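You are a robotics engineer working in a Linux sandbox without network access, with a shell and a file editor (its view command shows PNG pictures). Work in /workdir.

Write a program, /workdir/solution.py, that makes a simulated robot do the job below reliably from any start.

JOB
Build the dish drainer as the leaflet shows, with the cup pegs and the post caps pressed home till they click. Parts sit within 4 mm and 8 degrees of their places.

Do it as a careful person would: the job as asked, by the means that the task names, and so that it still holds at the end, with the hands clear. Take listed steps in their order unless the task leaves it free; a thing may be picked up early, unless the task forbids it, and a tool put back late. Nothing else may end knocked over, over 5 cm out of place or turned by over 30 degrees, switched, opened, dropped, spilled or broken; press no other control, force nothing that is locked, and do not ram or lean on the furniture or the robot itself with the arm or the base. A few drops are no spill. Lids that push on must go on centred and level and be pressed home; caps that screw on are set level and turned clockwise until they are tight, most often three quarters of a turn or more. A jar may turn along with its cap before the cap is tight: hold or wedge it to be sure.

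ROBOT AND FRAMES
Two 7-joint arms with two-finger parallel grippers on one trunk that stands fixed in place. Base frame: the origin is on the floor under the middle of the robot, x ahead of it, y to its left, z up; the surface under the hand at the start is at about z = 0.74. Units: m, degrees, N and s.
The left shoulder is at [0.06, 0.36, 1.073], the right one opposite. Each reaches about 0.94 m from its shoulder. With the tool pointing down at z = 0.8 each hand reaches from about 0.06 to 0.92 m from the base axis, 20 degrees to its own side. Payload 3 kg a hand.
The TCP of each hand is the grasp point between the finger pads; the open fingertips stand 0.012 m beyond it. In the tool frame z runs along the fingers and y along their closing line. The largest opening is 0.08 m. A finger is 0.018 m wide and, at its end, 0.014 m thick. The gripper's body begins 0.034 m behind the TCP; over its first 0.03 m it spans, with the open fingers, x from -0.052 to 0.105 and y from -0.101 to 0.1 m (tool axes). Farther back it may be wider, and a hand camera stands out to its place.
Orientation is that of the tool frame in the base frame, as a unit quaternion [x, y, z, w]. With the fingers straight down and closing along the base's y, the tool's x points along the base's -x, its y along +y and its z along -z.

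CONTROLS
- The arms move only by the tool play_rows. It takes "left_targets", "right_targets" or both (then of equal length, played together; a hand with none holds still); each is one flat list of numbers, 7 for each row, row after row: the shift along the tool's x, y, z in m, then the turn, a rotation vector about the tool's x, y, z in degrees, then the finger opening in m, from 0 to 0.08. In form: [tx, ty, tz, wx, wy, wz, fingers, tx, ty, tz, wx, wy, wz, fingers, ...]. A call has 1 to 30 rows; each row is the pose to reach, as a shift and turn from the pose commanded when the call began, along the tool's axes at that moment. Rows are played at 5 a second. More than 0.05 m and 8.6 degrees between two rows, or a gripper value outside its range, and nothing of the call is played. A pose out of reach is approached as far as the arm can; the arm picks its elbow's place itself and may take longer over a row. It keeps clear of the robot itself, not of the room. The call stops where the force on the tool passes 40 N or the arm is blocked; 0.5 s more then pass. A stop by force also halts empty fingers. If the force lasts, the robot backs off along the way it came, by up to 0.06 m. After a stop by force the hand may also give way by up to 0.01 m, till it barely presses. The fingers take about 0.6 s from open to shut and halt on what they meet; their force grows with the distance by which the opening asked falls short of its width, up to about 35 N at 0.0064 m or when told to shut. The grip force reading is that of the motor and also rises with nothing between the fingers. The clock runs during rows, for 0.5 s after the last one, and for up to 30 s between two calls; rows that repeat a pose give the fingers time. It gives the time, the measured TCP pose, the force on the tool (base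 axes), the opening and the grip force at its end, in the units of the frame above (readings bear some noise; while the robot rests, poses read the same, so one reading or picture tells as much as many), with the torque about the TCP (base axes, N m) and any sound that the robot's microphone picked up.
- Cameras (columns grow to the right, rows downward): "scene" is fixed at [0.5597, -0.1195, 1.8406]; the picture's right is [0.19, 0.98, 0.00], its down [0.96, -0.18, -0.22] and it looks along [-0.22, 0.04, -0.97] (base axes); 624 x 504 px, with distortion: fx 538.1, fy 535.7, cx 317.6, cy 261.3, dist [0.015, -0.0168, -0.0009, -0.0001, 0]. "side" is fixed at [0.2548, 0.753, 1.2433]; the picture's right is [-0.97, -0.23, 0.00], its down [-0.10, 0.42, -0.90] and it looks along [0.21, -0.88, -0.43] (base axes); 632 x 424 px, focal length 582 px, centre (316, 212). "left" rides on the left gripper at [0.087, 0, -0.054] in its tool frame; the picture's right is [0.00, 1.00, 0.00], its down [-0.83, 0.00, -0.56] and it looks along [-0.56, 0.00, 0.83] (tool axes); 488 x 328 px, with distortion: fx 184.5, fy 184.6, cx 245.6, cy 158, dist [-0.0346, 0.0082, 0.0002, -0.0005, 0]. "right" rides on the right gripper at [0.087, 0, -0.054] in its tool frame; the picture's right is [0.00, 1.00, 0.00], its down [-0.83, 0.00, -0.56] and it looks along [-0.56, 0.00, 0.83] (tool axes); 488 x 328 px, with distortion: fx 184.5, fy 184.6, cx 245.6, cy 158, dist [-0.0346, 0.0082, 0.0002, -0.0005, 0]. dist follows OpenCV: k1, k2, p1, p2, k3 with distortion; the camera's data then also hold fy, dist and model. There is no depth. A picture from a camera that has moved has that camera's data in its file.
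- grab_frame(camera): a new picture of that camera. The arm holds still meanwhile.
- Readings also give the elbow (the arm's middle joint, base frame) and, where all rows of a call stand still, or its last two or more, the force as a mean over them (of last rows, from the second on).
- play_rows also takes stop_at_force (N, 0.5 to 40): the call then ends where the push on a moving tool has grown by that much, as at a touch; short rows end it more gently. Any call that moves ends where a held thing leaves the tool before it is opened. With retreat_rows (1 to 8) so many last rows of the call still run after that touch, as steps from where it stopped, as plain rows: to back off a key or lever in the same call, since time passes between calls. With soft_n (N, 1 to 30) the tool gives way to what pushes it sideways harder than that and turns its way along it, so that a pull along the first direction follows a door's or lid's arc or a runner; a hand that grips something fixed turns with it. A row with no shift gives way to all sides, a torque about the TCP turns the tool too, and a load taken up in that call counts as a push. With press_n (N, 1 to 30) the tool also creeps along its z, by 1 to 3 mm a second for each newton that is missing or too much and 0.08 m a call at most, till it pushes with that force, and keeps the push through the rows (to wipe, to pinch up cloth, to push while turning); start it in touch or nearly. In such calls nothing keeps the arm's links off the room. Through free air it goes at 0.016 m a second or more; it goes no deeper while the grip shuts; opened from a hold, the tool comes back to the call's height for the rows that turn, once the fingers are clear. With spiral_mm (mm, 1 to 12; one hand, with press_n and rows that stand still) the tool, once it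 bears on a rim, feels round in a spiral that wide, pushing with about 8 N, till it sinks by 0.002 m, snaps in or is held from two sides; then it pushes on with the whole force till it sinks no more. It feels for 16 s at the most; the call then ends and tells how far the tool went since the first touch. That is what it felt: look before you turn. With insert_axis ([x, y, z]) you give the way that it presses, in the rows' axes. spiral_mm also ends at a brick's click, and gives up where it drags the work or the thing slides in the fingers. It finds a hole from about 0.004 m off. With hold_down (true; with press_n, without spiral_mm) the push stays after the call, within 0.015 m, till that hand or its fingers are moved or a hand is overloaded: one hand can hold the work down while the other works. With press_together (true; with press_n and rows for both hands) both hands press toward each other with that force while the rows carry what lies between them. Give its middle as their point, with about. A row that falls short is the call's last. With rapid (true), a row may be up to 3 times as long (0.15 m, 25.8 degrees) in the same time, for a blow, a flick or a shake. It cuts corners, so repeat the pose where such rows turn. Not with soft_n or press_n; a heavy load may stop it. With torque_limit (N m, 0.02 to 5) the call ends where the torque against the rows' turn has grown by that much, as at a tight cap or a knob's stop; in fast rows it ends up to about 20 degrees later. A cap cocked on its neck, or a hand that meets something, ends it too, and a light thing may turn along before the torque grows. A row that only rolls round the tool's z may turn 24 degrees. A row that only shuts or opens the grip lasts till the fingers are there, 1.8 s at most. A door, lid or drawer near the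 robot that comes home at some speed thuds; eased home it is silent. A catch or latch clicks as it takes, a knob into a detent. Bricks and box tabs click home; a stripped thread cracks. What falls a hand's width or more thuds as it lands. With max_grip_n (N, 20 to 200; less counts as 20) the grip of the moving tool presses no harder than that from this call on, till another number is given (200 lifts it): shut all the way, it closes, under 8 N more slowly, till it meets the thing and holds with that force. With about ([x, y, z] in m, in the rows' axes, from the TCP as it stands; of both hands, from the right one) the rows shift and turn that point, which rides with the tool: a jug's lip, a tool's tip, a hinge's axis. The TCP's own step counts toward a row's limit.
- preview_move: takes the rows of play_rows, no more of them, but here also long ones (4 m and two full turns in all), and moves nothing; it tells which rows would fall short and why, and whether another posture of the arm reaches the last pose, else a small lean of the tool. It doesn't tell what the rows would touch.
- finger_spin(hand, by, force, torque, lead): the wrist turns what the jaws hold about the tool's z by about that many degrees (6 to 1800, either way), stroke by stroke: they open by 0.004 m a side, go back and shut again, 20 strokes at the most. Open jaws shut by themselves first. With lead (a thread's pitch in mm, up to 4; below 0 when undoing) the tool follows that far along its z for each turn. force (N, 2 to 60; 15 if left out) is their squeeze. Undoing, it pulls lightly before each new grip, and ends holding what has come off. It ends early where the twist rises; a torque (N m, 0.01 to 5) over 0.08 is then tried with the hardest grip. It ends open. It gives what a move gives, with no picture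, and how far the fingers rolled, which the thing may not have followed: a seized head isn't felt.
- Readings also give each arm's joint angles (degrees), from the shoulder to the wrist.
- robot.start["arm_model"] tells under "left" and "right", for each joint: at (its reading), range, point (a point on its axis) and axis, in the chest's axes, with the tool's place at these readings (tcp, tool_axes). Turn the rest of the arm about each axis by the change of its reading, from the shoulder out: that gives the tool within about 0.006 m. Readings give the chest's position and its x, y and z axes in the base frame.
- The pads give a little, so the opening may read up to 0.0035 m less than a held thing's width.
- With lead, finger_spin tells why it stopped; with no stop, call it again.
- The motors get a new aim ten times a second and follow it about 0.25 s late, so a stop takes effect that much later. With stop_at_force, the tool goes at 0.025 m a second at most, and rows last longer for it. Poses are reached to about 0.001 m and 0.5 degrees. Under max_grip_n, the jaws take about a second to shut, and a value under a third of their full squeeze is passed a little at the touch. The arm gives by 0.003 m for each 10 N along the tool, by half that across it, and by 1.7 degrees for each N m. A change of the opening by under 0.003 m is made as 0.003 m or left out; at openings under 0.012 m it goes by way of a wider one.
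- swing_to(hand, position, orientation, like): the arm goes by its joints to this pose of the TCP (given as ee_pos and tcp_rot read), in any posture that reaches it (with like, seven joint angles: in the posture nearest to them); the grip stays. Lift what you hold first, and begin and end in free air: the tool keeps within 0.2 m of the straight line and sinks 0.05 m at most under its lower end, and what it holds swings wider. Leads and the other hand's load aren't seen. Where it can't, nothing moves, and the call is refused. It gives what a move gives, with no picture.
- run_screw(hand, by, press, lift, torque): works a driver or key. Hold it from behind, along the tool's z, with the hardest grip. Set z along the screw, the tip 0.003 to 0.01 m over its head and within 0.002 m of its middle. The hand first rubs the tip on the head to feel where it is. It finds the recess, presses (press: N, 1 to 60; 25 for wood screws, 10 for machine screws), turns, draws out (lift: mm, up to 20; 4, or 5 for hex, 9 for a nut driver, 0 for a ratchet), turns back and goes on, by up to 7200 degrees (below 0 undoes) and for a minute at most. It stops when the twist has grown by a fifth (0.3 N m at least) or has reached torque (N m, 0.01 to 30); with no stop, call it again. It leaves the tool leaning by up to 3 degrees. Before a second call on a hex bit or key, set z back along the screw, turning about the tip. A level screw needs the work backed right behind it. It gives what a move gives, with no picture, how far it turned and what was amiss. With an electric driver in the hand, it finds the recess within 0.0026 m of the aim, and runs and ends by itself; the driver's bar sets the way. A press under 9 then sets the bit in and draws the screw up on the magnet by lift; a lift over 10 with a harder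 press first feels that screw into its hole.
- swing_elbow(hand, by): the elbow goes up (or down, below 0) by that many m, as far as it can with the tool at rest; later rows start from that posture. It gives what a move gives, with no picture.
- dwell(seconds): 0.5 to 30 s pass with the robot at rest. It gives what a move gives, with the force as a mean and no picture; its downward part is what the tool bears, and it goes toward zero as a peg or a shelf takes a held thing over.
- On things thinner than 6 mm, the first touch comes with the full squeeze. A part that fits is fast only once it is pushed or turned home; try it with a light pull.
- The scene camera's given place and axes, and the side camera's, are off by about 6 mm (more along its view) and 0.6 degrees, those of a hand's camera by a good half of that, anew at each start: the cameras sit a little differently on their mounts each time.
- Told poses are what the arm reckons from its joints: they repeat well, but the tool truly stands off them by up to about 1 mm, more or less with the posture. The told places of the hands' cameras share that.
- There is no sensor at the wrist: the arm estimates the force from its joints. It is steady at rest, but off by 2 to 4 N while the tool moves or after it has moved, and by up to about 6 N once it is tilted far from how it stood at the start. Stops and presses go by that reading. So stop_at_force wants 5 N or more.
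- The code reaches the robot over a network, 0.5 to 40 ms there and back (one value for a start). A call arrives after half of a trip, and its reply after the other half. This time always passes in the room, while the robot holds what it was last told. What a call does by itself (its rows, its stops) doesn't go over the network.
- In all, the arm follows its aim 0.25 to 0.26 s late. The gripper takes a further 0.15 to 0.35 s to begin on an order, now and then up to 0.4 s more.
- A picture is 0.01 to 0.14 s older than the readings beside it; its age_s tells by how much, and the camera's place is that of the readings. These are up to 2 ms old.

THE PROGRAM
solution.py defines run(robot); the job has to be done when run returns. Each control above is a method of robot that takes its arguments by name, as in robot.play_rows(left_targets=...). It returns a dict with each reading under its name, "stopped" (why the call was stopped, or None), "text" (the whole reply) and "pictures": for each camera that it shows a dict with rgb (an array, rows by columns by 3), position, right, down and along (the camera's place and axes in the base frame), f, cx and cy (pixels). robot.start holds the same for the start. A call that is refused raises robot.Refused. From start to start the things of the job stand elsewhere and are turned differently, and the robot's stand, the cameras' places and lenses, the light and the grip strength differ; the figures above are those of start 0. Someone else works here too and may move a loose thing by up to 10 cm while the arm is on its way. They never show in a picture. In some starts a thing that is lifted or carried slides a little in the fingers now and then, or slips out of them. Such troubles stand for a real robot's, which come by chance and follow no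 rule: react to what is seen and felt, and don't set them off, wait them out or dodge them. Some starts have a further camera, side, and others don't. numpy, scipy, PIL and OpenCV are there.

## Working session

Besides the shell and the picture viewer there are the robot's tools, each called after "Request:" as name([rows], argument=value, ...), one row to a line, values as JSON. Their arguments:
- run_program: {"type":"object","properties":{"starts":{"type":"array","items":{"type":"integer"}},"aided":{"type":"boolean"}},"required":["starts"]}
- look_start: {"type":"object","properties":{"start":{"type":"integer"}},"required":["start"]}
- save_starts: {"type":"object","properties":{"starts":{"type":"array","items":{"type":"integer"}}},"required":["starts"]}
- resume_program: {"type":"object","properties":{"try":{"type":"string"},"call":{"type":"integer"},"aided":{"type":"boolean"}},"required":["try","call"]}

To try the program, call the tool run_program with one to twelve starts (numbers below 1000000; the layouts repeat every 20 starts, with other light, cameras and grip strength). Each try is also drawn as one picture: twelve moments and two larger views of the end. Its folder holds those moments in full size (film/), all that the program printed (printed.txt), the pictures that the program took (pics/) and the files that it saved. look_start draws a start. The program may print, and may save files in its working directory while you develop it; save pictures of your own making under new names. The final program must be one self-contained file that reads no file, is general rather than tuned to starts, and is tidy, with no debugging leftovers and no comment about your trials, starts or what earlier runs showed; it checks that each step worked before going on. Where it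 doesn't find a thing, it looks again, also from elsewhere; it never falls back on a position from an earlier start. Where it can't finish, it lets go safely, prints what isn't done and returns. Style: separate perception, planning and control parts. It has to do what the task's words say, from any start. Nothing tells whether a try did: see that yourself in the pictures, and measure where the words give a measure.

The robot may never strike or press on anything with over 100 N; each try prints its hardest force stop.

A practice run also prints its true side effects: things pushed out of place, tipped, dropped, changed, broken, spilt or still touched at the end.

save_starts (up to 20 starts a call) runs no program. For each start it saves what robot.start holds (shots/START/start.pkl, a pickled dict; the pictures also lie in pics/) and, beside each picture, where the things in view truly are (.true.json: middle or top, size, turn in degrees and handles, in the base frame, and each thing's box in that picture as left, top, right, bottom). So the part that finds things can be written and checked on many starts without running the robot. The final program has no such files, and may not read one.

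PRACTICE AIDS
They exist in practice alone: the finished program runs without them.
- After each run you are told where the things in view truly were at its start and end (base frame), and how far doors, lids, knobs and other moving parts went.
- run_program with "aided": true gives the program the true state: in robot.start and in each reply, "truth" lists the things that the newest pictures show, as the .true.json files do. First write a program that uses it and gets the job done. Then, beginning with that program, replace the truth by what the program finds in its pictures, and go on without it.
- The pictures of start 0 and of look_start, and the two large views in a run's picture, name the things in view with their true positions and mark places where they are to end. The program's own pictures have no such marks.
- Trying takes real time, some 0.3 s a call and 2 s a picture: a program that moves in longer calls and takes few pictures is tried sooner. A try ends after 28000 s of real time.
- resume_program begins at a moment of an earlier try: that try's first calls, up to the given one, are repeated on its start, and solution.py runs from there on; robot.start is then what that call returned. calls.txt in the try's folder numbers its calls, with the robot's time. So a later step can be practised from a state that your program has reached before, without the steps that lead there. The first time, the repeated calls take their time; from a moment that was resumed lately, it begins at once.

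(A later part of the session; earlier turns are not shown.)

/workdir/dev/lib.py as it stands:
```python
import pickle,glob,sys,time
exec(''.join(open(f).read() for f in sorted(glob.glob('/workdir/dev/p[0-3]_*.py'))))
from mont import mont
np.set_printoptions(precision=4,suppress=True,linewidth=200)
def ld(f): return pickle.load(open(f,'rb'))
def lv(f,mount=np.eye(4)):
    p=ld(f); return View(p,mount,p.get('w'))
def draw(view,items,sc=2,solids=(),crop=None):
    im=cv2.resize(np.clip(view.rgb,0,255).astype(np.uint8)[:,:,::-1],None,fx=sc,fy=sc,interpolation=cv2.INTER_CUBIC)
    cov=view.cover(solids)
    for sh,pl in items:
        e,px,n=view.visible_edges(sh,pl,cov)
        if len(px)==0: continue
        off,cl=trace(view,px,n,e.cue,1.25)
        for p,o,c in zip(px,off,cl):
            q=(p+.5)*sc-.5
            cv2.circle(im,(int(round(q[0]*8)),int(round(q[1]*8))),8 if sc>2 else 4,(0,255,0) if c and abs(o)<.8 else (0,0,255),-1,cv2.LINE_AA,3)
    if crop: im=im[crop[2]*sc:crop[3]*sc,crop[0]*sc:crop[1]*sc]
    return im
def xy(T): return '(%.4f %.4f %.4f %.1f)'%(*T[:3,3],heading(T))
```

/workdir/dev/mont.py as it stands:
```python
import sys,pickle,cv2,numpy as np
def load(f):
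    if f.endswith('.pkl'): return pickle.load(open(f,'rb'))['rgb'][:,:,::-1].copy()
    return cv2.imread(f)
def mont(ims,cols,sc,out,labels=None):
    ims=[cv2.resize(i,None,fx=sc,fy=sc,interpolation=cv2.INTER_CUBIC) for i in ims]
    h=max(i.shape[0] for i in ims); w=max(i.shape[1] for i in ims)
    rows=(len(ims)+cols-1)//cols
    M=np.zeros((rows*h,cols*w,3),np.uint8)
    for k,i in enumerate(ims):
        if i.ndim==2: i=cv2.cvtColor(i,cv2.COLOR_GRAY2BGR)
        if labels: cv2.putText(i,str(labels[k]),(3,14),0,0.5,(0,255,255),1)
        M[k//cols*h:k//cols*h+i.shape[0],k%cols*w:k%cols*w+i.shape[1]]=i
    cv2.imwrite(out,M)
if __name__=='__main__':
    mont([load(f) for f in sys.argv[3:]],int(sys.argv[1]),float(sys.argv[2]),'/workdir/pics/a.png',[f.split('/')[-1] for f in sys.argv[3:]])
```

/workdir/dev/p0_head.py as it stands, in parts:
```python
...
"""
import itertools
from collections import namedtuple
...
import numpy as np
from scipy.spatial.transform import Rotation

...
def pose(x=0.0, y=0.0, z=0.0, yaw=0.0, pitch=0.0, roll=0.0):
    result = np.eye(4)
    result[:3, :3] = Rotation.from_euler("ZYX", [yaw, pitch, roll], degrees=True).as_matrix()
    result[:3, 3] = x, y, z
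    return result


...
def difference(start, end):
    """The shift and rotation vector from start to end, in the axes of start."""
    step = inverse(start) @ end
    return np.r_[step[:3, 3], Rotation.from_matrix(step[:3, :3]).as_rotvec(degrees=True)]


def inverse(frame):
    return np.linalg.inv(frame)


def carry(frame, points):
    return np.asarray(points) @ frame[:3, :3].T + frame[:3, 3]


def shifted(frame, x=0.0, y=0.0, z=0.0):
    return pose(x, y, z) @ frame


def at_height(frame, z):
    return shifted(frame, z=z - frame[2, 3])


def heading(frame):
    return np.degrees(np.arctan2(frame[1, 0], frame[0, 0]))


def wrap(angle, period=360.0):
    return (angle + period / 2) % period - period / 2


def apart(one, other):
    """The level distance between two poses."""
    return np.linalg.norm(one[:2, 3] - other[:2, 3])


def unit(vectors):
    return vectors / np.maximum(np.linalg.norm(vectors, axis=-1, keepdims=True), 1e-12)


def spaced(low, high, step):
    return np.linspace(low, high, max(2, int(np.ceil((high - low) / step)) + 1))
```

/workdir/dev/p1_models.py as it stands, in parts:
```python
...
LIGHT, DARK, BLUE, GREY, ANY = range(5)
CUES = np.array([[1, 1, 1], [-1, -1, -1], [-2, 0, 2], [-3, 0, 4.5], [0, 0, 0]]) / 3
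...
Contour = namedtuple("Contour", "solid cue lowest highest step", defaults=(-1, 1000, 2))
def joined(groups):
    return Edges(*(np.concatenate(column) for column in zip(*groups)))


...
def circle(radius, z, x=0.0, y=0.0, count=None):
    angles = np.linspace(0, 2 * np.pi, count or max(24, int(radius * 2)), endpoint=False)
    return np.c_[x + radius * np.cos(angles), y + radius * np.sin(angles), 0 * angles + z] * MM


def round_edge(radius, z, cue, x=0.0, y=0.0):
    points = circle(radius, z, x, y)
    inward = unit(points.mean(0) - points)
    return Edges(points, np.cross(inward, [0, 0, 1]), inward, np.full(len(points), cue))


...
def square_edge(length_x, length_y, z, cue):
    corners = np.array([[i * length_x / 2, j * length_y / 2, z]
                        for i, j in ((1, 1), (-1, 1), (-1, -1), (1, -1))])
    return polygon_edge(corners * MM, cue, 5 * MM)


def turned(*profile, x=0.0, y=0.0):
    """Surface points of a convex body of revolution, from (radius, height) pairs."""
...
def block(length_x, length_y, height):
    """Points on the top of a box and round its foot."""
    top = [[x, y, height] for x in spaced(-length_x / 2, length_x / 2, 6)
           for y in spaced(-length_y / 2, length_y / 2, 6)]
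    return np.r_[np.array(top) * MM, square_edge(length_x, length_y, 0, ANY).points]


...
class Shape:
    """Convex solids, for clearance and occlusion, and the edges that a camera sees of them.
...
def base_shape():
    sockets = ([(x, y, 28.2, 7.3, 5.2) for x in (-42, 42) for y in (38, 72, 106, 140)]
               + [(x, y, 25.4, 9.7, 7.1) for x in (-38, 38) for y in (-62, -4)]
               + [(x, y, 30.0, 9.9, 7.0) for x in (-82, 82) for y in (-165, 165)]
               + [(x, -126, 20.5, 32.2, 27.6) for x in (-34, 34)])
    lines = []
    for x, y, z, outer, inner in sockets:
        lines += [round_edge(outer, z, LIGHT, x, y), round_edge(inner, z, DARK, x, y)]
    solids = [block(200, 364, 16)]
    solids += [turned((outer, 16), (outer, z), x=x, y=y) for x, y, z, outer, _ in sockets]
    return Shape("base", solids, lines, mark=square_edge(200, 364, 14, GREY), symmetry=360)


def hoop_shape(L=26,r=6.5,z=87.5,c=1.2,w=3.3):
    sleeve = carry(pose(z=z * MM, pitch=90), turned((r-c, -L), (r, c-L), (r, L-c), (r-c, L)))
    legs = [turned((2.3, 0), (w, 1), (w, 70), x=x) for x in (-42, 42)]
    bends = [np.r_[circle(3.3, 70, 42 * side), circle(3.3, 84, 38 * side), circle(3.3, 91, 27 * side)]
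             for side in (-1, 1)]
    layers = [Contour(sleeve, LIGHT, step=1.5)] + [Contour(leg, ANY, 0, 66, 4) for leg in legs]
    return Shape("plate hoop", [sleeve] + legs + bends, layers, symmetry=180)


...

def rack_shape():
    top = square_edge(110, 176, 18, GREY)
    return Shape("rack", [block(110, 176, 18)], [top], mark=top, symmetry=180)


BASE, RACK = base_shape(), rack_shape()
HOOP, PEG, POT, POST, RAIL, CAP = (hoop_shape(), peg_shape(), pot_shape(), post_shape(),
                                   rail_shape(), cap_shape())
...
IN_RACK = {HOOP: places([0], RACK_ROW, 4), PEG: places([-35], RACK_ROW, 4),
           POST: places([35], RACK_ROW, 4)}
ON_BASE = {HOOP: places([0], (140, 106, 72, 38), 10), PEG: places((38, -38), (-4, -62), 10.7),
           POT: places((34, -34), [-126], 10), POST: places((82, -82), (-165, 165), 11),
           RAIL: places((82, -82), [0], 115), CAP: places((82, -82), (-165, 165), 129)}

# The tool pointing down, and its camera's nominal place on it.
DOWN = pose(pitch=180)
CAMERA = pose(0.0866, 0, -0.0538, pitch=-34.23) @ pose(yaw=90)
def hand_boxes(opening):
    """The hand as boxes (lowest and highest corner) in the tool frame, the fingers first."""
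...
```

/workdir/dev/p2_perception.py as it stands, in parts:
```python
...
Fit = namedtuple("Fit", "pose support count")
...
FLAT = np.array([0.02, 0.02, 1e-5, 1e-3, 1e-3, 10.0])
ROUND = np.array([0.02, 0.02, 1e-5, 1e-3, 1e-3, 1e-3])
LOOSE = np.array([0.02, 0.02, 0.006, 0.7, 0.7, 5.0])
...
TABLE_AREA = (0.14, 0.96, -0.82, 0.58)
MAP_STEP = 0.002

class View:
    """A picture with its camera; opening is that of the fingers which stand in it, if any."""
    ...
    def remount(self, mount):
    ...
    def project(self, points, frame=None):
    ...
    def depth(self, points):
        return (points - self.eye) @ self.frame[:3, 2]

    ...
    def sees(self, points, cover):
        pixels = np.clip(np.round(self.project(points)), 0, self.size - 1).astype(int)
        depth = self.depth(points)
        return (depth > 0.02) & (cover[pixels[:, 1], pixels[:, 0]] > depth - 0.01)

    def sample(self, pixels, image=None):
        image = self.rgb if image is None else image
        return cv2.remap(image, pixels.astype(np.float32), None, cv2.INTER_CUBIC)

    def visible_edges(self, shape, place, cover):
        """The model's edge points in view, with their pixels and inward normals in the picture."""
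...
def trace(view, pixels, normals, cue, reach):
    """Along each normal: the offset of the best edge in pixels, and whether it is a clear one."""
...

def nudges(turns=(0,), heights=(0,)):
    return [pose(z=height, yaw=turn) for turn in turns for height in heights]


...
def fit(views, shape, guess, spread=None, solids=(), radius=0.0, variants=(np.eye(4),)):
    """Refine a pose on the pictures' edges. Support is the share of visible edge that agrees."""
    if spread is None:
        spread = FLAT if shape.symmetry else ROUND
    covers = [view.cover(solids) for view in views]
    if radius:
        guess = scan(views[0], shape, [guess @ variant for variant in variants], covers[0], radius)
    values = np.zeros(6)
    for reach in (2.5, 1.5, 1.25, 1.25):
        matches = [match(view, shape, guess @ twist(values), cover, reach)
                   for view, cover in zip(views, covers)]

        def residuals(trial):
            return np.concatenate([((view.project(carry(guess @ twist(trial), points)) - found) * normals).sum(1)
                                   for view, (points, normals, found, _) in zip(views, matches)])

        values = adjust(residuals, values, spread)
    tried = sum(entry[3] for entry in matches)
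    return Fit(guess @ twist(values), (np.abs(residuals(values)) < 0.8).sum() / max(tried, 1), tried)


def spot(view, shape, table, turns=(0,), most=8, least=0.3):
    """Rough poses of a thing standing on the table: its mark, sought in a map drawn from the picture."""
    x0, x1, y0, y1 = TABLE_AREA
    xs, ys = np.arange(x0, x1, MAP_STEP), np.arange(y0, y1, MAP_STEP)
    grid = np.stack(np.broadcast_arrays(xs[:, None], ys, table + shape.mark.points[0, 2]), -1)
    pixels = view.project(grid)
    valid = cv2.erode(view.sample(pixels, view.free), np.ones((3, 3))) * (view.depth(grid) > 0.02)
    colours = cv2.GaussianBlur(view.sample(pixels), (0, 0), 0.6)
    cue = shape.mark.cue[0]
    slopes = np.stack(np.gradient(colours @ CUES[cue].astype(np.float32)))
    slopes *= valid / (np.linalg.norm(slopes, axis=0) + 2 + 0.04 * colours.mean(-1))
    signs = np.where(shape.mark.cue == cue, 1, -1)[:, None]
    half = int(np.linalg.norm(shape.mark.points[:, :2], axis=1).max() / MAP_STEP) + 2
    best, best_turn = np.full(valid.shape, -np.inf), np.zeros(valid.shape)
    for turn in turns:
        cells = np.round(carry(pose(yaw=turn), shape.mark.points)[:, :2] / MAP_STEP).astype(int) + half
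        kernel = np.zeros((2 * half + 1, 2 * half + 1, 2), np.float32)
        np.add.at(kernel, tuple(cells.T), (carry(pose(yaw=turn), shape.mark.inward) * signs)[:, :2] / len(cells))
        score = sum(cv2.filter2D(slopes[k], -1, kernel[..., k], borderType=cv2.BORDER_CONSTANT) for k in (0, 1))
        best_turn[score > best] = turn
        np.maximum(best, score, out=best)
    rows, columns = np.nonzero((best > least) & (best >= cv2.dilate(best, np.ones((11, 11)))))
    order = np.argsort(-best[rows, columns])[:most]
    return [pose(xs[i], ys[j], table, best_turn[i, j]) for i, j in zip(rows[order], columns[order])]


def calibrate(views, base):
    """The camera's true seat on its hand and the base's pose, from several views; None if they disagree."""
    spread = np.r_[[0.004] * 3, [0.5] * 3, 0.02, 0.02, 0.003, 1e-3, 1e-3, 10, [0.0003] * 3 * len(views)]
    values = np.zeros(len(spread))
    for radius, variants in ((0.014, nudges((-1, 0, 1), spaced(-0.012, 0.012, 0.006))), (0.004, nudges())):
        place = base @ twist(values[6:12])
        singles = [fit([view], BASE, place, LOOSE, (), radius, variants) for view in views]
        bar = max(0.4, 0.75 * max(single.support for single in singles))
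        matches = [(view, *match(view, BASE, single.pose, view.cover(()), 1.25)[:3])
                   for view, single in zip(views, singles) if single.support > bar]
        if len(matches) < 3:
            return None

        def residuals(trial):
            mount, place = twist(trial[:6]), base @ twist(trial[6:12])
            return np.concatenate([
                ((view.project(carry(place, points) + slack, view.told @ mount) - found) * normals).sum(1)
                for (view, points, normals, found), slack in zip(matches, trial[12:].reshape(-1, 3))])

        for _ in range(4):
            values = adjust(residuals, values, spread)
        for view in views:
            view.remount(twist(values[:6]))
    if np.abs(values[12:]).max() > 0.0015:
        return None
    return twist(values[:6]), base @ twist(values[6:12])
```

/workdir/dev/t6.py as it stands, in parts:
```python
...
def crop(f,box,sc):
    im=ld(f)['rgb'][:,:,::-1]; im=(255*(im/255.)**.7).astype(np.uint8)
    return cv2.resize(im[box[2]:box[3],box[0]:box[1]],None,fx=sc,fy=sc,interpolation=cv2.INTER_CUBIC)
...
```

View /workdir/pics/a.png

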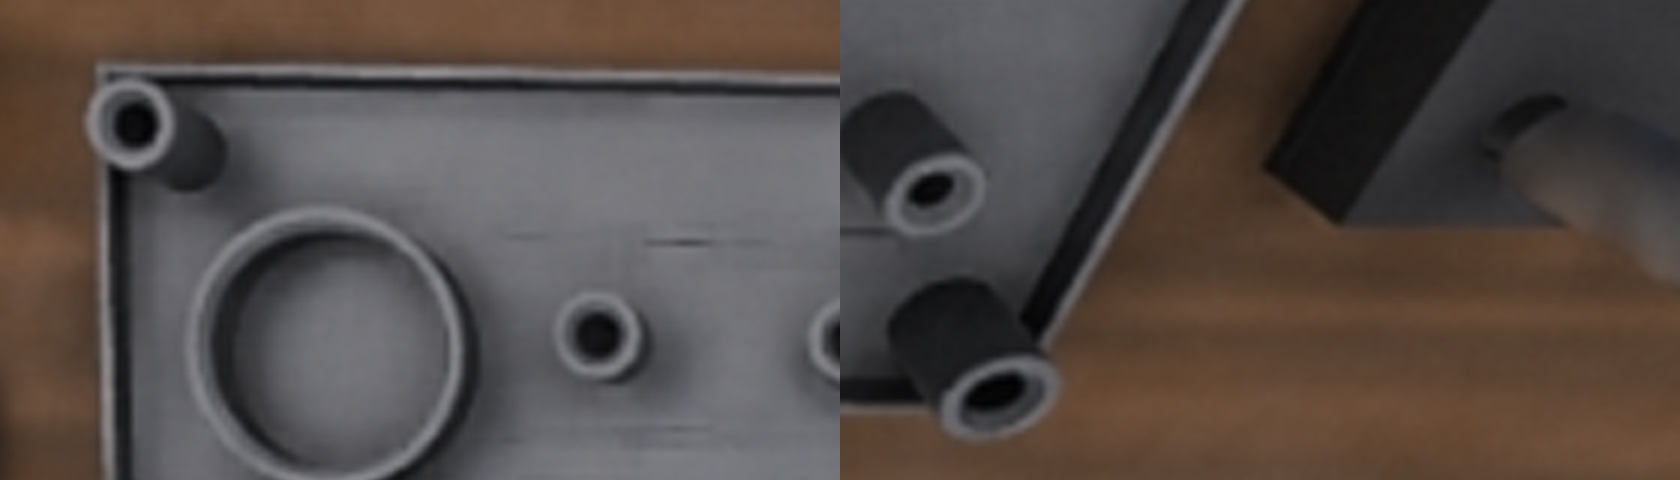

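```bash
cd /workdir/dev; python3 - <<'E'
s=open('p1_models.py').read()
a=s.index('def hoop_shape('); b=s.index('def rack_shape(')
s=s[:a]+'''def hoop_shape():
    sleeve = carry(pose(z=87.5 * MM, pitch=90), turned((4.9, -25.3), (6.5, -23.7), (6.5, 23.7), (4.9, 25.3)))
    legs = [turned((2.2, 0), (3, 1), (3, 70), x=x) for x in (-42, 42)]
    bends = [np.r_[circle(3, 70, 42 * side), circle(3, 84, 38 * side), circle(3, 91, 27 * side)]
             for side in (-1, 1)]
    layers = [Contour(sleeve, LIGHT, step=1.5)] + [Contour(leg, ANY, -1, 66, 4) for leg in legs]
    return Shape("plate hoop", [sleeve] + legs + bends, layers, symmetry=180)


def peg_shape():
    stem, collar = turned((6.5, 18), (6.5, 92.4), (3.6, 96)), turned((8.7, 16.5), (8.7, 17.6))
    return Shape("cup peg", [stem, collar, turned((4, 0), (4, 16))],
                 [Contour(stem, BLUE, 26), Contour(collar, BLUE)])


def post_shape():
    shaft, pin = turned((7.9, 19), (7.9, 104)), turned((3.6, 104), (3.6, 128), (2.2, 130))
    layers = [Contour(pin, ANY, 112, step=1), round_edge(7.9, 104, LIGHT), Contour(shaft, ANY, 0, 98, 4)]
    return Shape("corner post", [shaft, pin, turned((4, 0), (4, 19))], layers)


def pot_shape():
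    wall = turned((27, 0), (27, 100))
    rim = [round_edge(26.9, 100, LIGHT), round_edge(24, 100, DARK)]
    return Shape("cutlery pot", [wall], rim + [Contour(wall, ANY, -1, 90, 4)], mark=joined(rim))


def rail_shape():
    bar = block(19, 354, 14)
    holes = [round_edge(4.8, 14, DARK, y=y) for y in (-165, 165)]
    return Shape("side rail", [bar], holes + [Contour(bar, LIGHT, step=5)],
                 mark=square_edge(19, 354, 14, LIGHT), symmetry=180)


def cap_shape():
    body = turned((11.5, 0), (11.5, 15.5), (8.7, 18))
    return Shape("post cap", [body], [Contour(body, DARK, step=1.5)], mark=round_edge(12.5, 10, DARK))


'''+s[b:]
s=s.replace('''    lines = []
    for x, y, z, outer, inner in sockets:''','''    lines = [square_edge(200, 364, 16, GREY), square_edge(196, 360, 16, DARK)]
    for x, y, z, outer, inner in sockets:''')
s=s.replace('mark=square_edge(200, 364, 14, GREY)','mark=lines[0]')
s=s.replace('''# The tool pointing down''','''# How a part is held and fitted: the TCP's height over its foot, its width there, the tool's yaws
# on it, how deep it goes into or over its seat, and whether it has to click.
Handling = namedtuple("Handling", "height width yaws entry clicks")
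ALL_ROUND = tuple(range(-180, 180, 15))
HANDLING = {HOOP: Handling(0.090, 0.013, (0, 180), 0.018, False),
            PEG: Handling(0.084, 0.013, ALL_ROUND, 0.015, True),
            POT: Handling(0.085, 0.054, ALL_ROUND, 0.011, False),
            POST: Handling(0.100, 0.016, ALL_ROUND, 0.019, False),
            RAIL: Handling(0.015, 0.019, (90, -90), 0.026, False),
            CAP: Handling(0.015, 0.023, ALL_ROUND, 0.012, True)}
ORDER = (HOOP, PEG, POT, POST, RAIL, CAP)
TABLE = 0.74

# The tool pointing down''')
open('p1_models.py','w').write(s)

s=open('p2_perception.py').read()
a=s.index('def spot('); b=s.index('def calibrate(')
s=s[:a]+'''def table_grid(step, z):
    x0, x1, y0, y1 = TABLE_AREA
    return np.stack(np.broadcast_arrays(np.arange(x0, x1, step)[:, None], np.arange(y0, y1, step), z), -1)


def spot(views, shape, most):
    """Rough poses of a thing on the table: its mark, sought in a map drawn from the pictures."""
    step = 0.004 if shape.symmetry else 0.002
    grid = table_grid(step, TABLE + shape.mark.points[0, 2])
    cue = shape.mark.cue[0]
    slopes, weights = 0, 1e-3
    for view in views:
        pixels = view.project(grid)
        valid = cv2.erode(view.sample(pixels, view.free), np.ones((3, 3))) * (view.depth(grid) > 0.02)
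        weight = valid * (view.focal[0] * MM / np.linalg.norm(grid - view.eye, axis=-1)) ** 2
        colours = cv2.GaussianBlur(view.sample(pixels), (0, 0), 0.6)
        slope = np.stack(np.gradient(colours @ CUES[cue]))
        slopes = slopes + slope * weight / (np.linalg.norm(slope, axis=0) + 2 + 0.04 * colours.mean(-1))
        weights = weights + weight
    slopes = (slopes / weights).astype(np.float32)
    signs = np.where(shape.mark.cue == cue, 1, -1)[:, None]
    half = int(np.linalg.norm(shape.mark.points[:, :2], axis=1).max() / step) + 2
    best, best_turn = np.full(grid.shape[:2], -np.inf), np.zeros(grid.shape[:2])
    for turn in range(-90, 90, 2) if shape.symmetry else [0]:
        cells = np.round(carry(pose(yaw=turn), shape.mark.points)[:, :2] / step).astype(int) + half
        kernel = np.zeros((2 * half + 1, 2 * half + 1, 2), np.float32)
        np.add.at(kernel, tuple(cells.T), (carry(pose(yaw=turn), shape.mark.inward) * signs)[:, :2] / len(cells))
        score = sum(cv2.filter2D(slopes[k], -1, kernel[..., k], borderType=cv2.BORDER_CONSTANT) for k in (0, 1))
        best_turn[score > best] = turn
        np.maximum(best, score, out=best)
    rows, columns = np.nonzero((best > 0.15) & (best >= cv2.dilate(best, np.ones((9, 9)))))
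    order = np.argsort(-best[rows, columns])[:most]
    return [pose(*grid[i, j, :2], TABLE, best_turn[i, j]) for i, j in zip(rows[order], columns[order])]


def upright(frame):
    return pose(*frame[:3, 3], heading(frame))


def find_base(view):
    guesses = [guess @ pose(yaw=turn) for guess in spot([view], BASE, 2) for turn in (0, 180)]
    variants = nudges((-1.5, 0, 1.5), (-0.008, 0, 0.008))
    fits = [fit([view], BASE, guess, LOOSE, (), 0.012, variants) for guess in guesses]
    best = max(fits, key=lambda found: found.support * found.count, default=None)
    return best.pose if best and best.support > 0.55 else None


'''+s[b:]+'''

def wood_mask(view, base):
    """Which pixels show the table's wood: its hue is learnt round the base, and grey on the base."""
    logs = np.log(cv2.GaussianBlur(view.rgb, (0, 0), 1.0) + 6)
    hue = logs[..., 0] - logs[..., 2]
    cover, learnt = view.cover(()), []
    for ring in (square_edge(270, 420, 0, ANY), square_edge(140, 300, 8, ANY)):
        points = carry(base, ring.points)
        points = points[view.sees(points, cover)]
        if len(points) < 20:
            return None
        learnt.append(view.sample(view.project(points)[None], hue))
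    wood, grey = np.percentile(learnt[0], 70), np.median(learnt[1])
    return cv2.medianBlur((hue > grey + 0.6 * (wood - grey)).astype(np.uint8), 3) * view.free


def map_table(views, base):
    """The table's outline, and how high something may stand on each cell of its grid.

    Space is empty wherever some camera sees wood through it.
    """
    masks = [(view, mask) for view in views if (mask := wood_mask(view, base)) is not None]
    heights = np.zeros(table_grid(CELL, 0).shape[:2])
    standing = np.ones(heights.shape, bool)
    for height in np.arange(0, 0.3, CELL):
        grid = table_grid(CELL, TABLE + height)
        empty = np.any([(view.sample(view.project(grid), mask) > 0) & (view.depth(grid) > 0.02)
                        for view, mask in masks], 0)
        if height == 0:
            _, labels, sizes, _ = cv2.connectedComponentsWithStats(empty.astype(np.uint8), connectivity=4)
            top = labels == 1 + sizes[1:, cv2.CC_STAT_AREA].argmax()
            hull = cv2.convexHull(np.argwhere(top)[:, ::-1].astype(np.int32))
            inside = cv2.fillConvexPoly(np.zeros(heights.shape, np.uint8), hull, 1)
            standing &= cv2.erode(inside, np.ones((5, 5))) > 0
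        standing &= ~empty
        heights[standing] = height + CELL
    return inside > 0, heights
'''
s=s.replace("MAP_STEP = 0.002","CELL = 0.01")
s=s.replace('''    covers = [view.cover(solids) for view in views]
    if radius:''','''    solids = [solid for solid in solids if solid[:, 2].max() > guess[2, 3] + 0.02]
    covers = [view.cover(solids) for view in views]
    if radius:''')
open('p2_perception.py','w').write(s)
E
cat > t9.py <<'E'
from lib import *
cal=ld('cal.pkl'); ims=[]
for i in range(10):
    D=f'../runs/006_start{i}/'; base=cal[i,'r'][1]
    V=[lv(D+n+'.pkl',cal[i,n[0]][0]) for n in('rs0','rs1','ls0','ls1','rc0','rc1','lc1','rc3','lc3')]
    sv=View(ld(D+'scene.pkl')); t=time.time()
    b=find_base(sv); print(i,None if b is None else xy(b),xy(base),round(time.time()-t,1),end=' ')
    if b is not None:
        sv.remount(inverse(sv.told)@base@inverse(upright(b))@sv.told); V.append(sv)
    t=time.time(); ins,h=map_table(V,base); print(round(time.time()-t,1))
    im=cv2.applyColorMap((h/.3*255).astype(np.uint8),cv2.COLORMAP_TURBO); im[~ins]=0
    ims.append(cv2.resize(im,None,fx=4,fy=4,interpolation=0))
mont(ims,3,1,'../pics/a.png',list(range(10)))
E
python3 t9.py
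```

```text
0 (0.4923 -0.0910 0.7379 -1.6) (0.4959 -0.1048 0.7393 -1.3) 1.6 0.4
1 (0.4966 -0.2571 0.7332 -5.9) (0.4972 -0.2549 0.7404 -5.1) 1.7 0.4
2 (0.5127 -0.1511 0.7489 5.1) (0.4994 -0.1564 0.7396 4.8) 1.6 0.4
3 (0.5368 -0.0721 0.7482 -2.3) (0.5347 -0.0792 0.7394 -2.3) 1.6 0.4
4 (0.5195 -0.1785 0.7468 -0.4) (0.5152 -0.1827 0.7404 -0.7) 1.7 0.4
5 (0.4913 -0.1513 0.7473 0.7) (0.4941 -0.1562 0.7401 0.7) 1.9 0.4
6 (0.4992 -0.1247 0.7413 -1.3) (0.4886 -0.1277 0.7400 -1.5) 1.8 0.4
7 (0.4950 -0.0979 0.7418 5.6) (0.4980 -0.0966 0.7407 5.6) 1.7 0.4
8 (0.5949 -0.0586 0.7363 -4.7) (0.5989 -0.0515 0.7393 -5.0) 1.8 0.4
9 (0.5342 -0.2597 0.7303 -1.8) (0.5255 -0.2476 0.7386 -1.6) 1.6 0.4
```

View /workdir/pics/a.png

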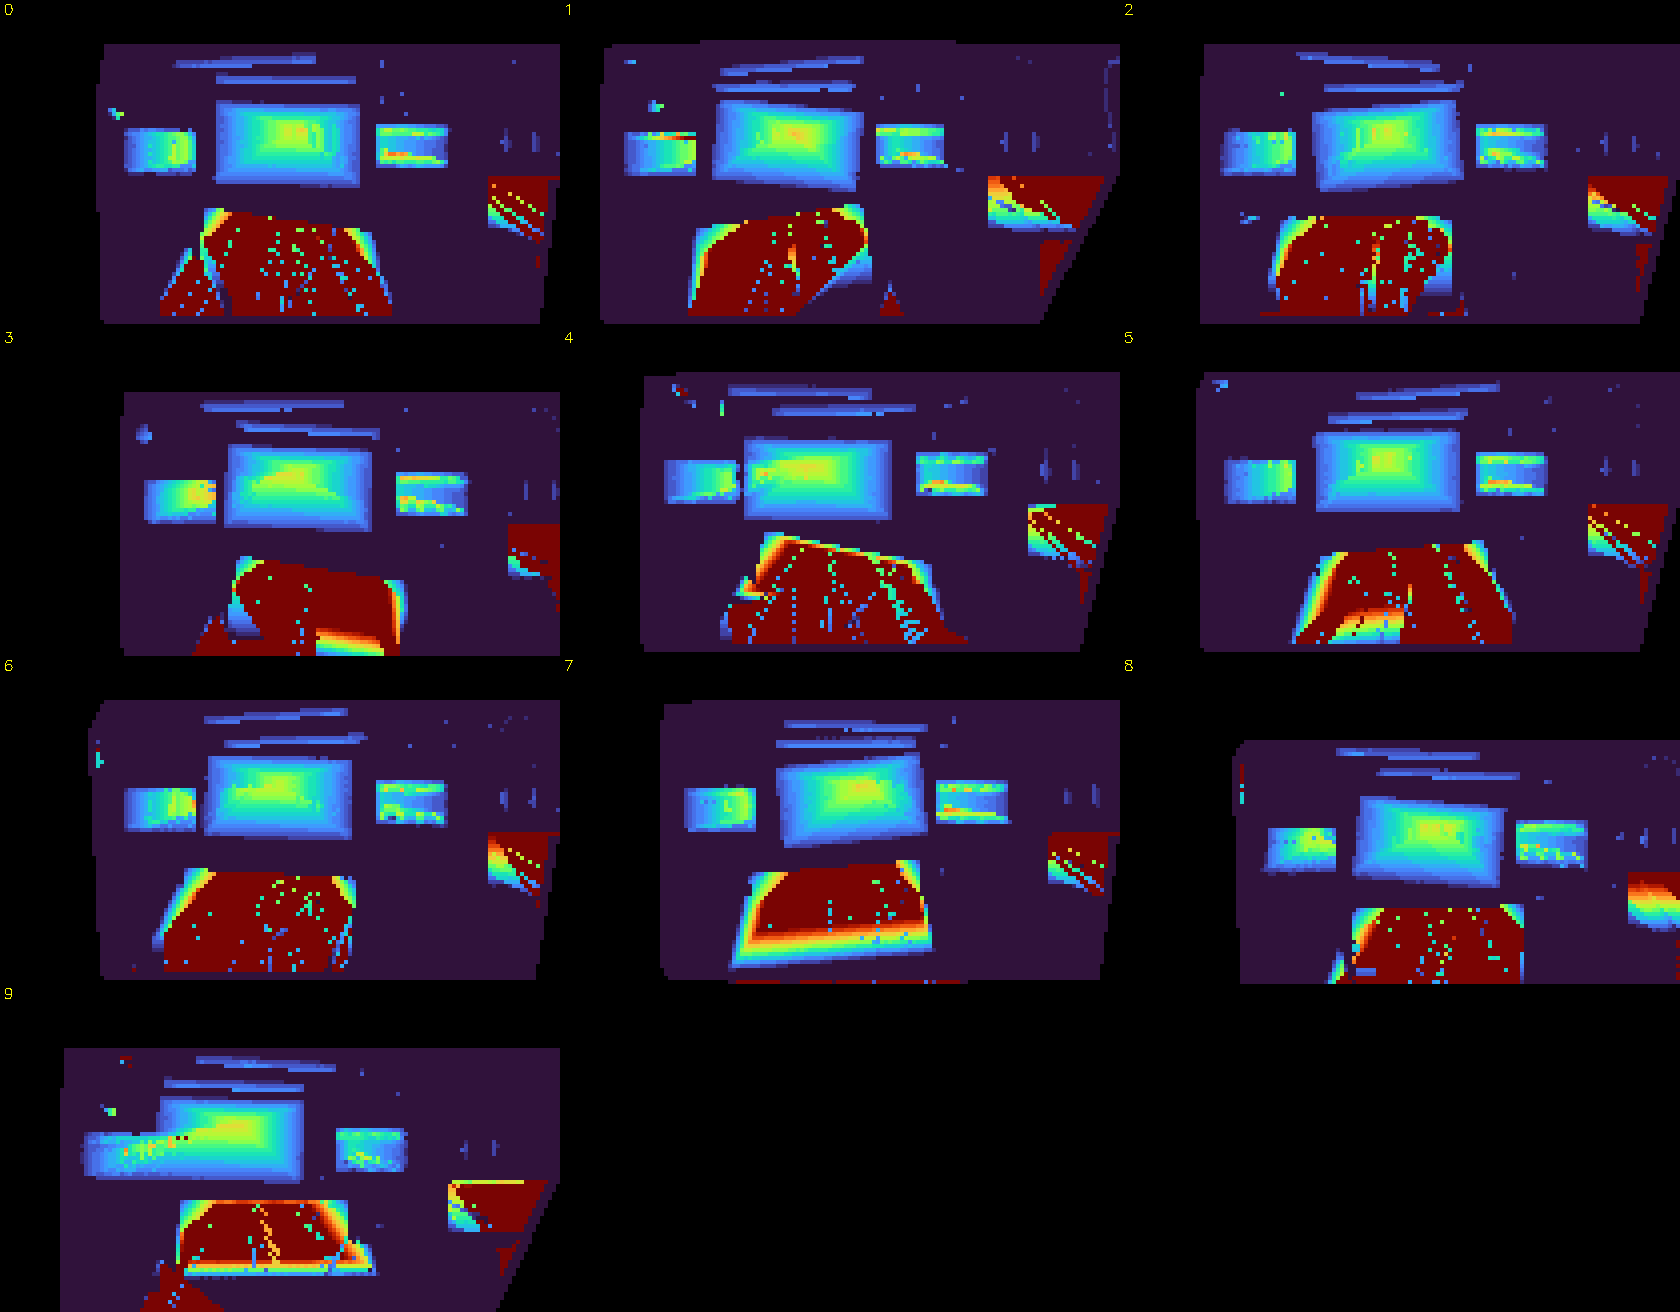

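```bash
cd /workdir/dev; python3 - <<'E'
s=open('p1_models.py').read()
a=s.index('# How a part is held'); b=s.index('ORDER =')
s=s[:a]+'''# How a part is held and fitted: the TCP's height over its foot, its width there, the tool's yaw
# on it, how deep it goes into or over its seat, and whether it has to click.
Handling = namedtuple("Handling", "height width yaw entry clicks")
HANDLING = {HOOP: Handling(0.090, 0.013, 0, 0.018, False), PEG: Handling(0.084, 0.013, 0, 0.015, True),
            POT: Handling(0.085, 0.054, 0, 0.011, False), POST: Handling(0.099, 0.016, 0, 0.019, False),
            RAIL: Handling(0.015, 0.019, 90, 0.026, False), CAP: Handling(0.015, 0.023, 0, 0.012, True)}
'''+s[b:]
s=s.replace("Handling(0.099","Handling(0.101")
open('p1_models.py','w').write(s)
s=open('p0_head.py').read()
s=s.replace("from scipy.spatial.transform","from scipy.spatial import cKDTree\nfrom scipy.spatial.transform")
open('p0_head.py','w').write(s)
E
cat > p3_world.py <<'E'


def best_views(views, place, count=2):
    """The views that show a place most sharply."""
    point = place[None, :3, 3]
    views = [view for view in views if view.sees(point, view.cover(()))[0]]
    return sorted(views, key=lambda view: np.linalg.norm(view.eye - point) / view.focal[0])[:count]


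class Thing:
    def __init__(self, shape, place):
        self.shape, self.pose = shape, place

    @property
    def cloud(self):
        return carry(self.pose, self.shape.cloud)

    def overlaps(self, others):
        """Whether it shares ground with any of the others."""
        if any(other.shape is self.shape and apart(self.pose, other.pose) < 0.02 for other in others):
            return True
        ground = cKDTree(np.concatenate([other.cloud[:, :2] for other in others]))
        return (ground.query(self.cloud[::3, :2])[0] < 0.005).mean() > 0.3


class World:
    """What is known of the table: the base, the racks, the loose and the built parts, and clutter."""

    def __init__(self, base):
        self.base, self.racks, self.loose, self.built = base, [], [], set()
        self.table, self.clutter = None, np.zeros((0, 3))

    def slot(self, shape, index):
        return self.base @ ON_BASE[shape][index]

    def open_slots(self, shape):
        return [index for index in range(len(ON_BASE[shape])) if (shape, index) not in self.built]

    def parts(self, shape):
        return [part for part in self.loose if part.shape is shape]

    def things(self, *left_out):
        fitted = [Thing(shape, self.slot(shape, index)) for shape, index in self.built]
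        loose = [part for part in self.loose if part not in left_out]
        return [Thing(BASE, self.base)] + self.racks + fitted + loose

    def solids(self, *left_out):
        return [carry(thing.pose, solid) for thing in self.things(*left_out) for solid in thing.shape.solids]

    def cloud(self, *left_out, clutter=True):
        clouds = [thing.cloud for thing in self.things(*left_out)]
        return np.concatenate(clouds + [self.clutter] * clutter)

    def at_step(self, shape):
        """The world as it will be when the parts of this shape are due."""
        later, done = copy.copy(self), ORDER[:ORDER.index(shape)]
        later.loose = [part for part in self.loose if part.shape not in done]
        later.built = self.built | {(kind, index) for kind in done for index in range(len(ON_BASE[kind]))}
        return later

    def on_table(self, points):
        cells = np.round((points[:, :2] - TABLE_AREA[::2]) / CELL).astype(int)
        cells = np.clip(cells, 0, np.array(self.table.shape) - 1)
        return self.table[cells[:, 0], cells[:, 1]]

    def candidates(self, views, shape):
        """Fits for a thing that stands on the table, the best first."""
        known, solids, fits = self.things(), self.solids(), []
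        variants = nudges((-1.5, 0, 1.5)) if shape.symmetry else nudges()
        for guess in spot(views, shape, 20 if shape.symmetry else 60):
            near = best_views(views, shifted(guess, z=shape.height), 3)
            if near and not Thing(shape, guess).overlaps(known):
                fits.append(fit(near, shape, guess, None, solids, 0.006, variants))
        return sorted((found for found in fits if found.count > 30), key=lambda found: -found.support)

    def find_racks(self, views):
        """Find each rack by the parts that stand in it."""
        plates = [found.pose @ pose(yaw=turn) for found in self.candidates(views, RACK)[:6] for turn in (0, 180)]
        for kinds in ((HOOP,), (PEG, POST)):
            stocks = []
            for plate in plates:
                parts = [Thing(kind, plate @ place) for kind in kinds for place in IN_RACK[kind]]
                fits = [fit(best_views(views, part.pose), part.shape, part.pose, FIXED) for part in parts]
                stocks.append((np.mean([found.support for found in fits]), plate, parts))
            support, plate, parts = max(stocks, key=lambda stock: stock[0], default=(0, None, None))
            note('rack', round(support, 2), [round(s[0], 2) for s in stocks], plate)  # DEBUG
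            if support > 0.4 and not self.parts(kinds[0]):
                self.racks.append(Thing(RACK, plate))
                self.loose += parts

    def find_parts(self, views, shape):
        """Find the parts of this shape that are still missed."""
        for found in self.candidates(views, shape):
            part = Thing(shape, found.pose)
            if len(self.parts(shape)) < len(self.open_slots(shape)) and found.support > 0.65:
                if not part.overlaps(self.things()) and self.on_table(part.pose[None, :3, 3])[0]:
                    note(shape.name, found)  # DEBUG
                    self.loose.append(part)

    def missing(self):
        return [shape for shape in ORDER if len(self.parts(shape)) < len(self.open_slots(shape))]

    def survey(self, views):
        self.table, heights = map_table(views, self.base)
        if len(self.racks) < 2:
            self.find_racks(views)
        for shape in self.missing():
            if shape.mark:
                self.find_parts(views, shape)
        grid = table_grid(CELL, TABLE)
        known = cKDTree(self.cloud(clutter=False)[:, :2]).query(grid[..., :2])[0] < 0.03
        heights = cv2.dilate(np.where(known | (heights < 0.035), 0, heights), np.ones((3, 3)))
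        lowest = cv2.erode(heights, np.ones((3, 3)))
        self.clutter = np.concatenate([grid[(heights >= z) & (lowest <= z + CELL)] + (0, 0, z)
                                       for z in np.arange(CELL, 0.3, CELL)])
E
cat > p4_plan.py <<'E'


# ---------------------------------------------------------------------------
# Planning
# ---------------------------------------------------------------------------

SIDES = {"left": 1, "right": -1}
LEANS = (0, 10, -10, 20, -20, 30, -30)

# A way for the hand to stand on a part: its turn about the part's axis, and the fingers' opening.
Stand = namedtuple("Stand", "cost turn opening")
Plan = namedtuple("Plan", "cost side part grip take put")
NO_STAND = Stand(np.inf, 0, 0)


def shoulder(side):
    return np.array([0.06, 0.36 * SIDES[side], 1.073])


def bearing(side, tool):
    x, y, _ = tool[:3, 3] - shoulder(side)
    return np.degrees(np.arctan2(y, x))


def tool_angles(side, tool):
    """The tool's yaw, counted within the wrist's range, and its pitch and roll."""
    yaw, pitch, roll = Rotation.from_matrix((tool @ DOWN)[:3, :3]).as_euler("ZYX", degrees=True)
    middle = bearing(side, tool) - 45 * SIDES[side]
    return np.array([middle + wrap(yaw - middle), pitch, roll])


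def wrist(side, tool):
    """The middle of the wrist, which lies behind the hand and toward the shoulder."""
    behind = carry(tool, [0, 0, -0.21])
    toward = shoulder(side) - behind
    return behind + 0.088 * unit(toward - tool[:3, 2] * (toward @ tool[:3, 2]))


def stretch(side, tool):
    return np.linalg.norm(wrist(side, tool) - shoulder(side))


def strain(side, tool):
    """How awkward a pose is for the arm; infinite if it is out of reach."""
    yaw, towards = tool_angles(side, tool)[0], bearing(side, tool)
    near, far = stretch(side, tool), stretch(side, shifted(tool, z=0.12))
    if abs(yaw - towards + 45 * SIDES[side]) > 150 or near < 0.205 or max(near, far) > 0.71:
        return np.inf
    return abs(yaw - towards / 3) / 90 + max(0.24 - near, far - 0.66, 0) * 50


def within_reach(side, tool):
    """The pose, drawn toward the shoulder or away from it as far as the arm needs."""
    out = pose(yaw=bearing(side, tool))[:3, 0] * 0.01
    while stretch(side, tool) > 0.69:
        tool = shifted(tool, *-out)
    while stretch(side, tool) < 0.23:
        tool = shifted(tool, *out)
    return tool


def viewpoint(side, x, y, height, yaw=0, pitch=0):
    """The tool's pose that puts its camera at this height over a place on the table."""
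    tool = pose(x, y, TABLE + height, yaw, pitch) @ DOWN @ pose(*-CAMERA[:3, 3])
    return within_reach(side, tool)


def grip_on(shape, lean):
    """The tool's pose on a part; a leaning hand grips higher, to keep its fingertips off the ground."""
    handling = HANDLING[shape]
    height = handling.height + 0.009 * abs(np.sin(np.radians(lean)))
    return pose(z=height, yaw=handling.yaw, pitch=lean) @ DOWN


def gaps(boxes, tool, cloud):
    """The distance from each box of the hand to the nearest point."""
    local = carry(inverse(tool), cloud)
    local = local[((local > boxes.min((0, 1)) - 0.02) & (local < boxes.max((0, 1)) + 0.02)).all(1), None]
    outside = np.maximum(np.maximum(boxes[:, 0] - local, local - boxes[:, 1]), 0)
    return np.sqrt((outside ** 2).sum(-1).min(0, initial=1.0))


def crowding(side, tool, width, cloud):
    """The cost of coming straight down to a pose among these points, and the best opening for it."""
    body = hand_boxes(width)[6:]
    corners = np.concatenate([list(itertools.product(*box.T)) for box in body])
    room = carry(tool, corners)[:, 2].min() - TABLE
    room = min(room, np.linalg.norm(cloud - wrist(side, tool), axis=1).min(initial=1.0) - 0.075)
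    for rise in (0, 0.04, 0.08):
        room = min(room, gaps(body, shifted(tool, z=rise), cloud).min())
        if room < 0.003:
            return np.inf, 0
    choices = []
    for slack, cost in ((0.007, 0), (0.0045, 0.4), (0.0025, 1.4)):
        fingers = hand_boxes(width + 2 * slack)[:6]
        gap = min(gaps(fingers, shifted(tool, z=rise), cloud).min() for rise in (0, 0.03))
        choices.append((cost + max(0.005 - gap, 0) * 500 if gap > 0.001 else np.inf, width + 2 * slack))
    cost, opening = min(choices)
    return cost + max(0.015 - room, 0) * 200, opening


def best_stand(side, shape, place, grip, cloud, barred=()):
    cloud = cloud[np.linalg.norm(cloud[:, :2] - place[:2, 3], axis=1) < 0.26]
    tools = {turn: place @ pose(yaw=turn) @ grip for turn in range(0, 360, shape.symmetry or 15)}
    best = NO_STAND
    for cost, turn in sorted((strain(side, tool), turn) for turn, tool in tools.items()):
        if cost >= best.cost:
            break
        if any(side == other and np.abs(tools[turn] - tool).max() < 0.02 for other, tool in barred):
            continue
        more, opening = crowding(side, tools[turn], HANDLING[shape].width, cloud)
        best = min(best, Stand(cost + more, turn, opening))
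    return best


def plan_move(world, parts, target, on_base, barred=()):
    """The best part, arm and grasp for bringing one of these parts to the target; None if none does."""
    shape, best = parts[0].shape, None
    clouds = [world.cloud(part) for part in parts]
    for lean in LEANS:
        grip, cost = grip_on(shape, lean), abs(lean) / 10
        for side in SIDES:
            if best and best.cost <= cost:
                return best
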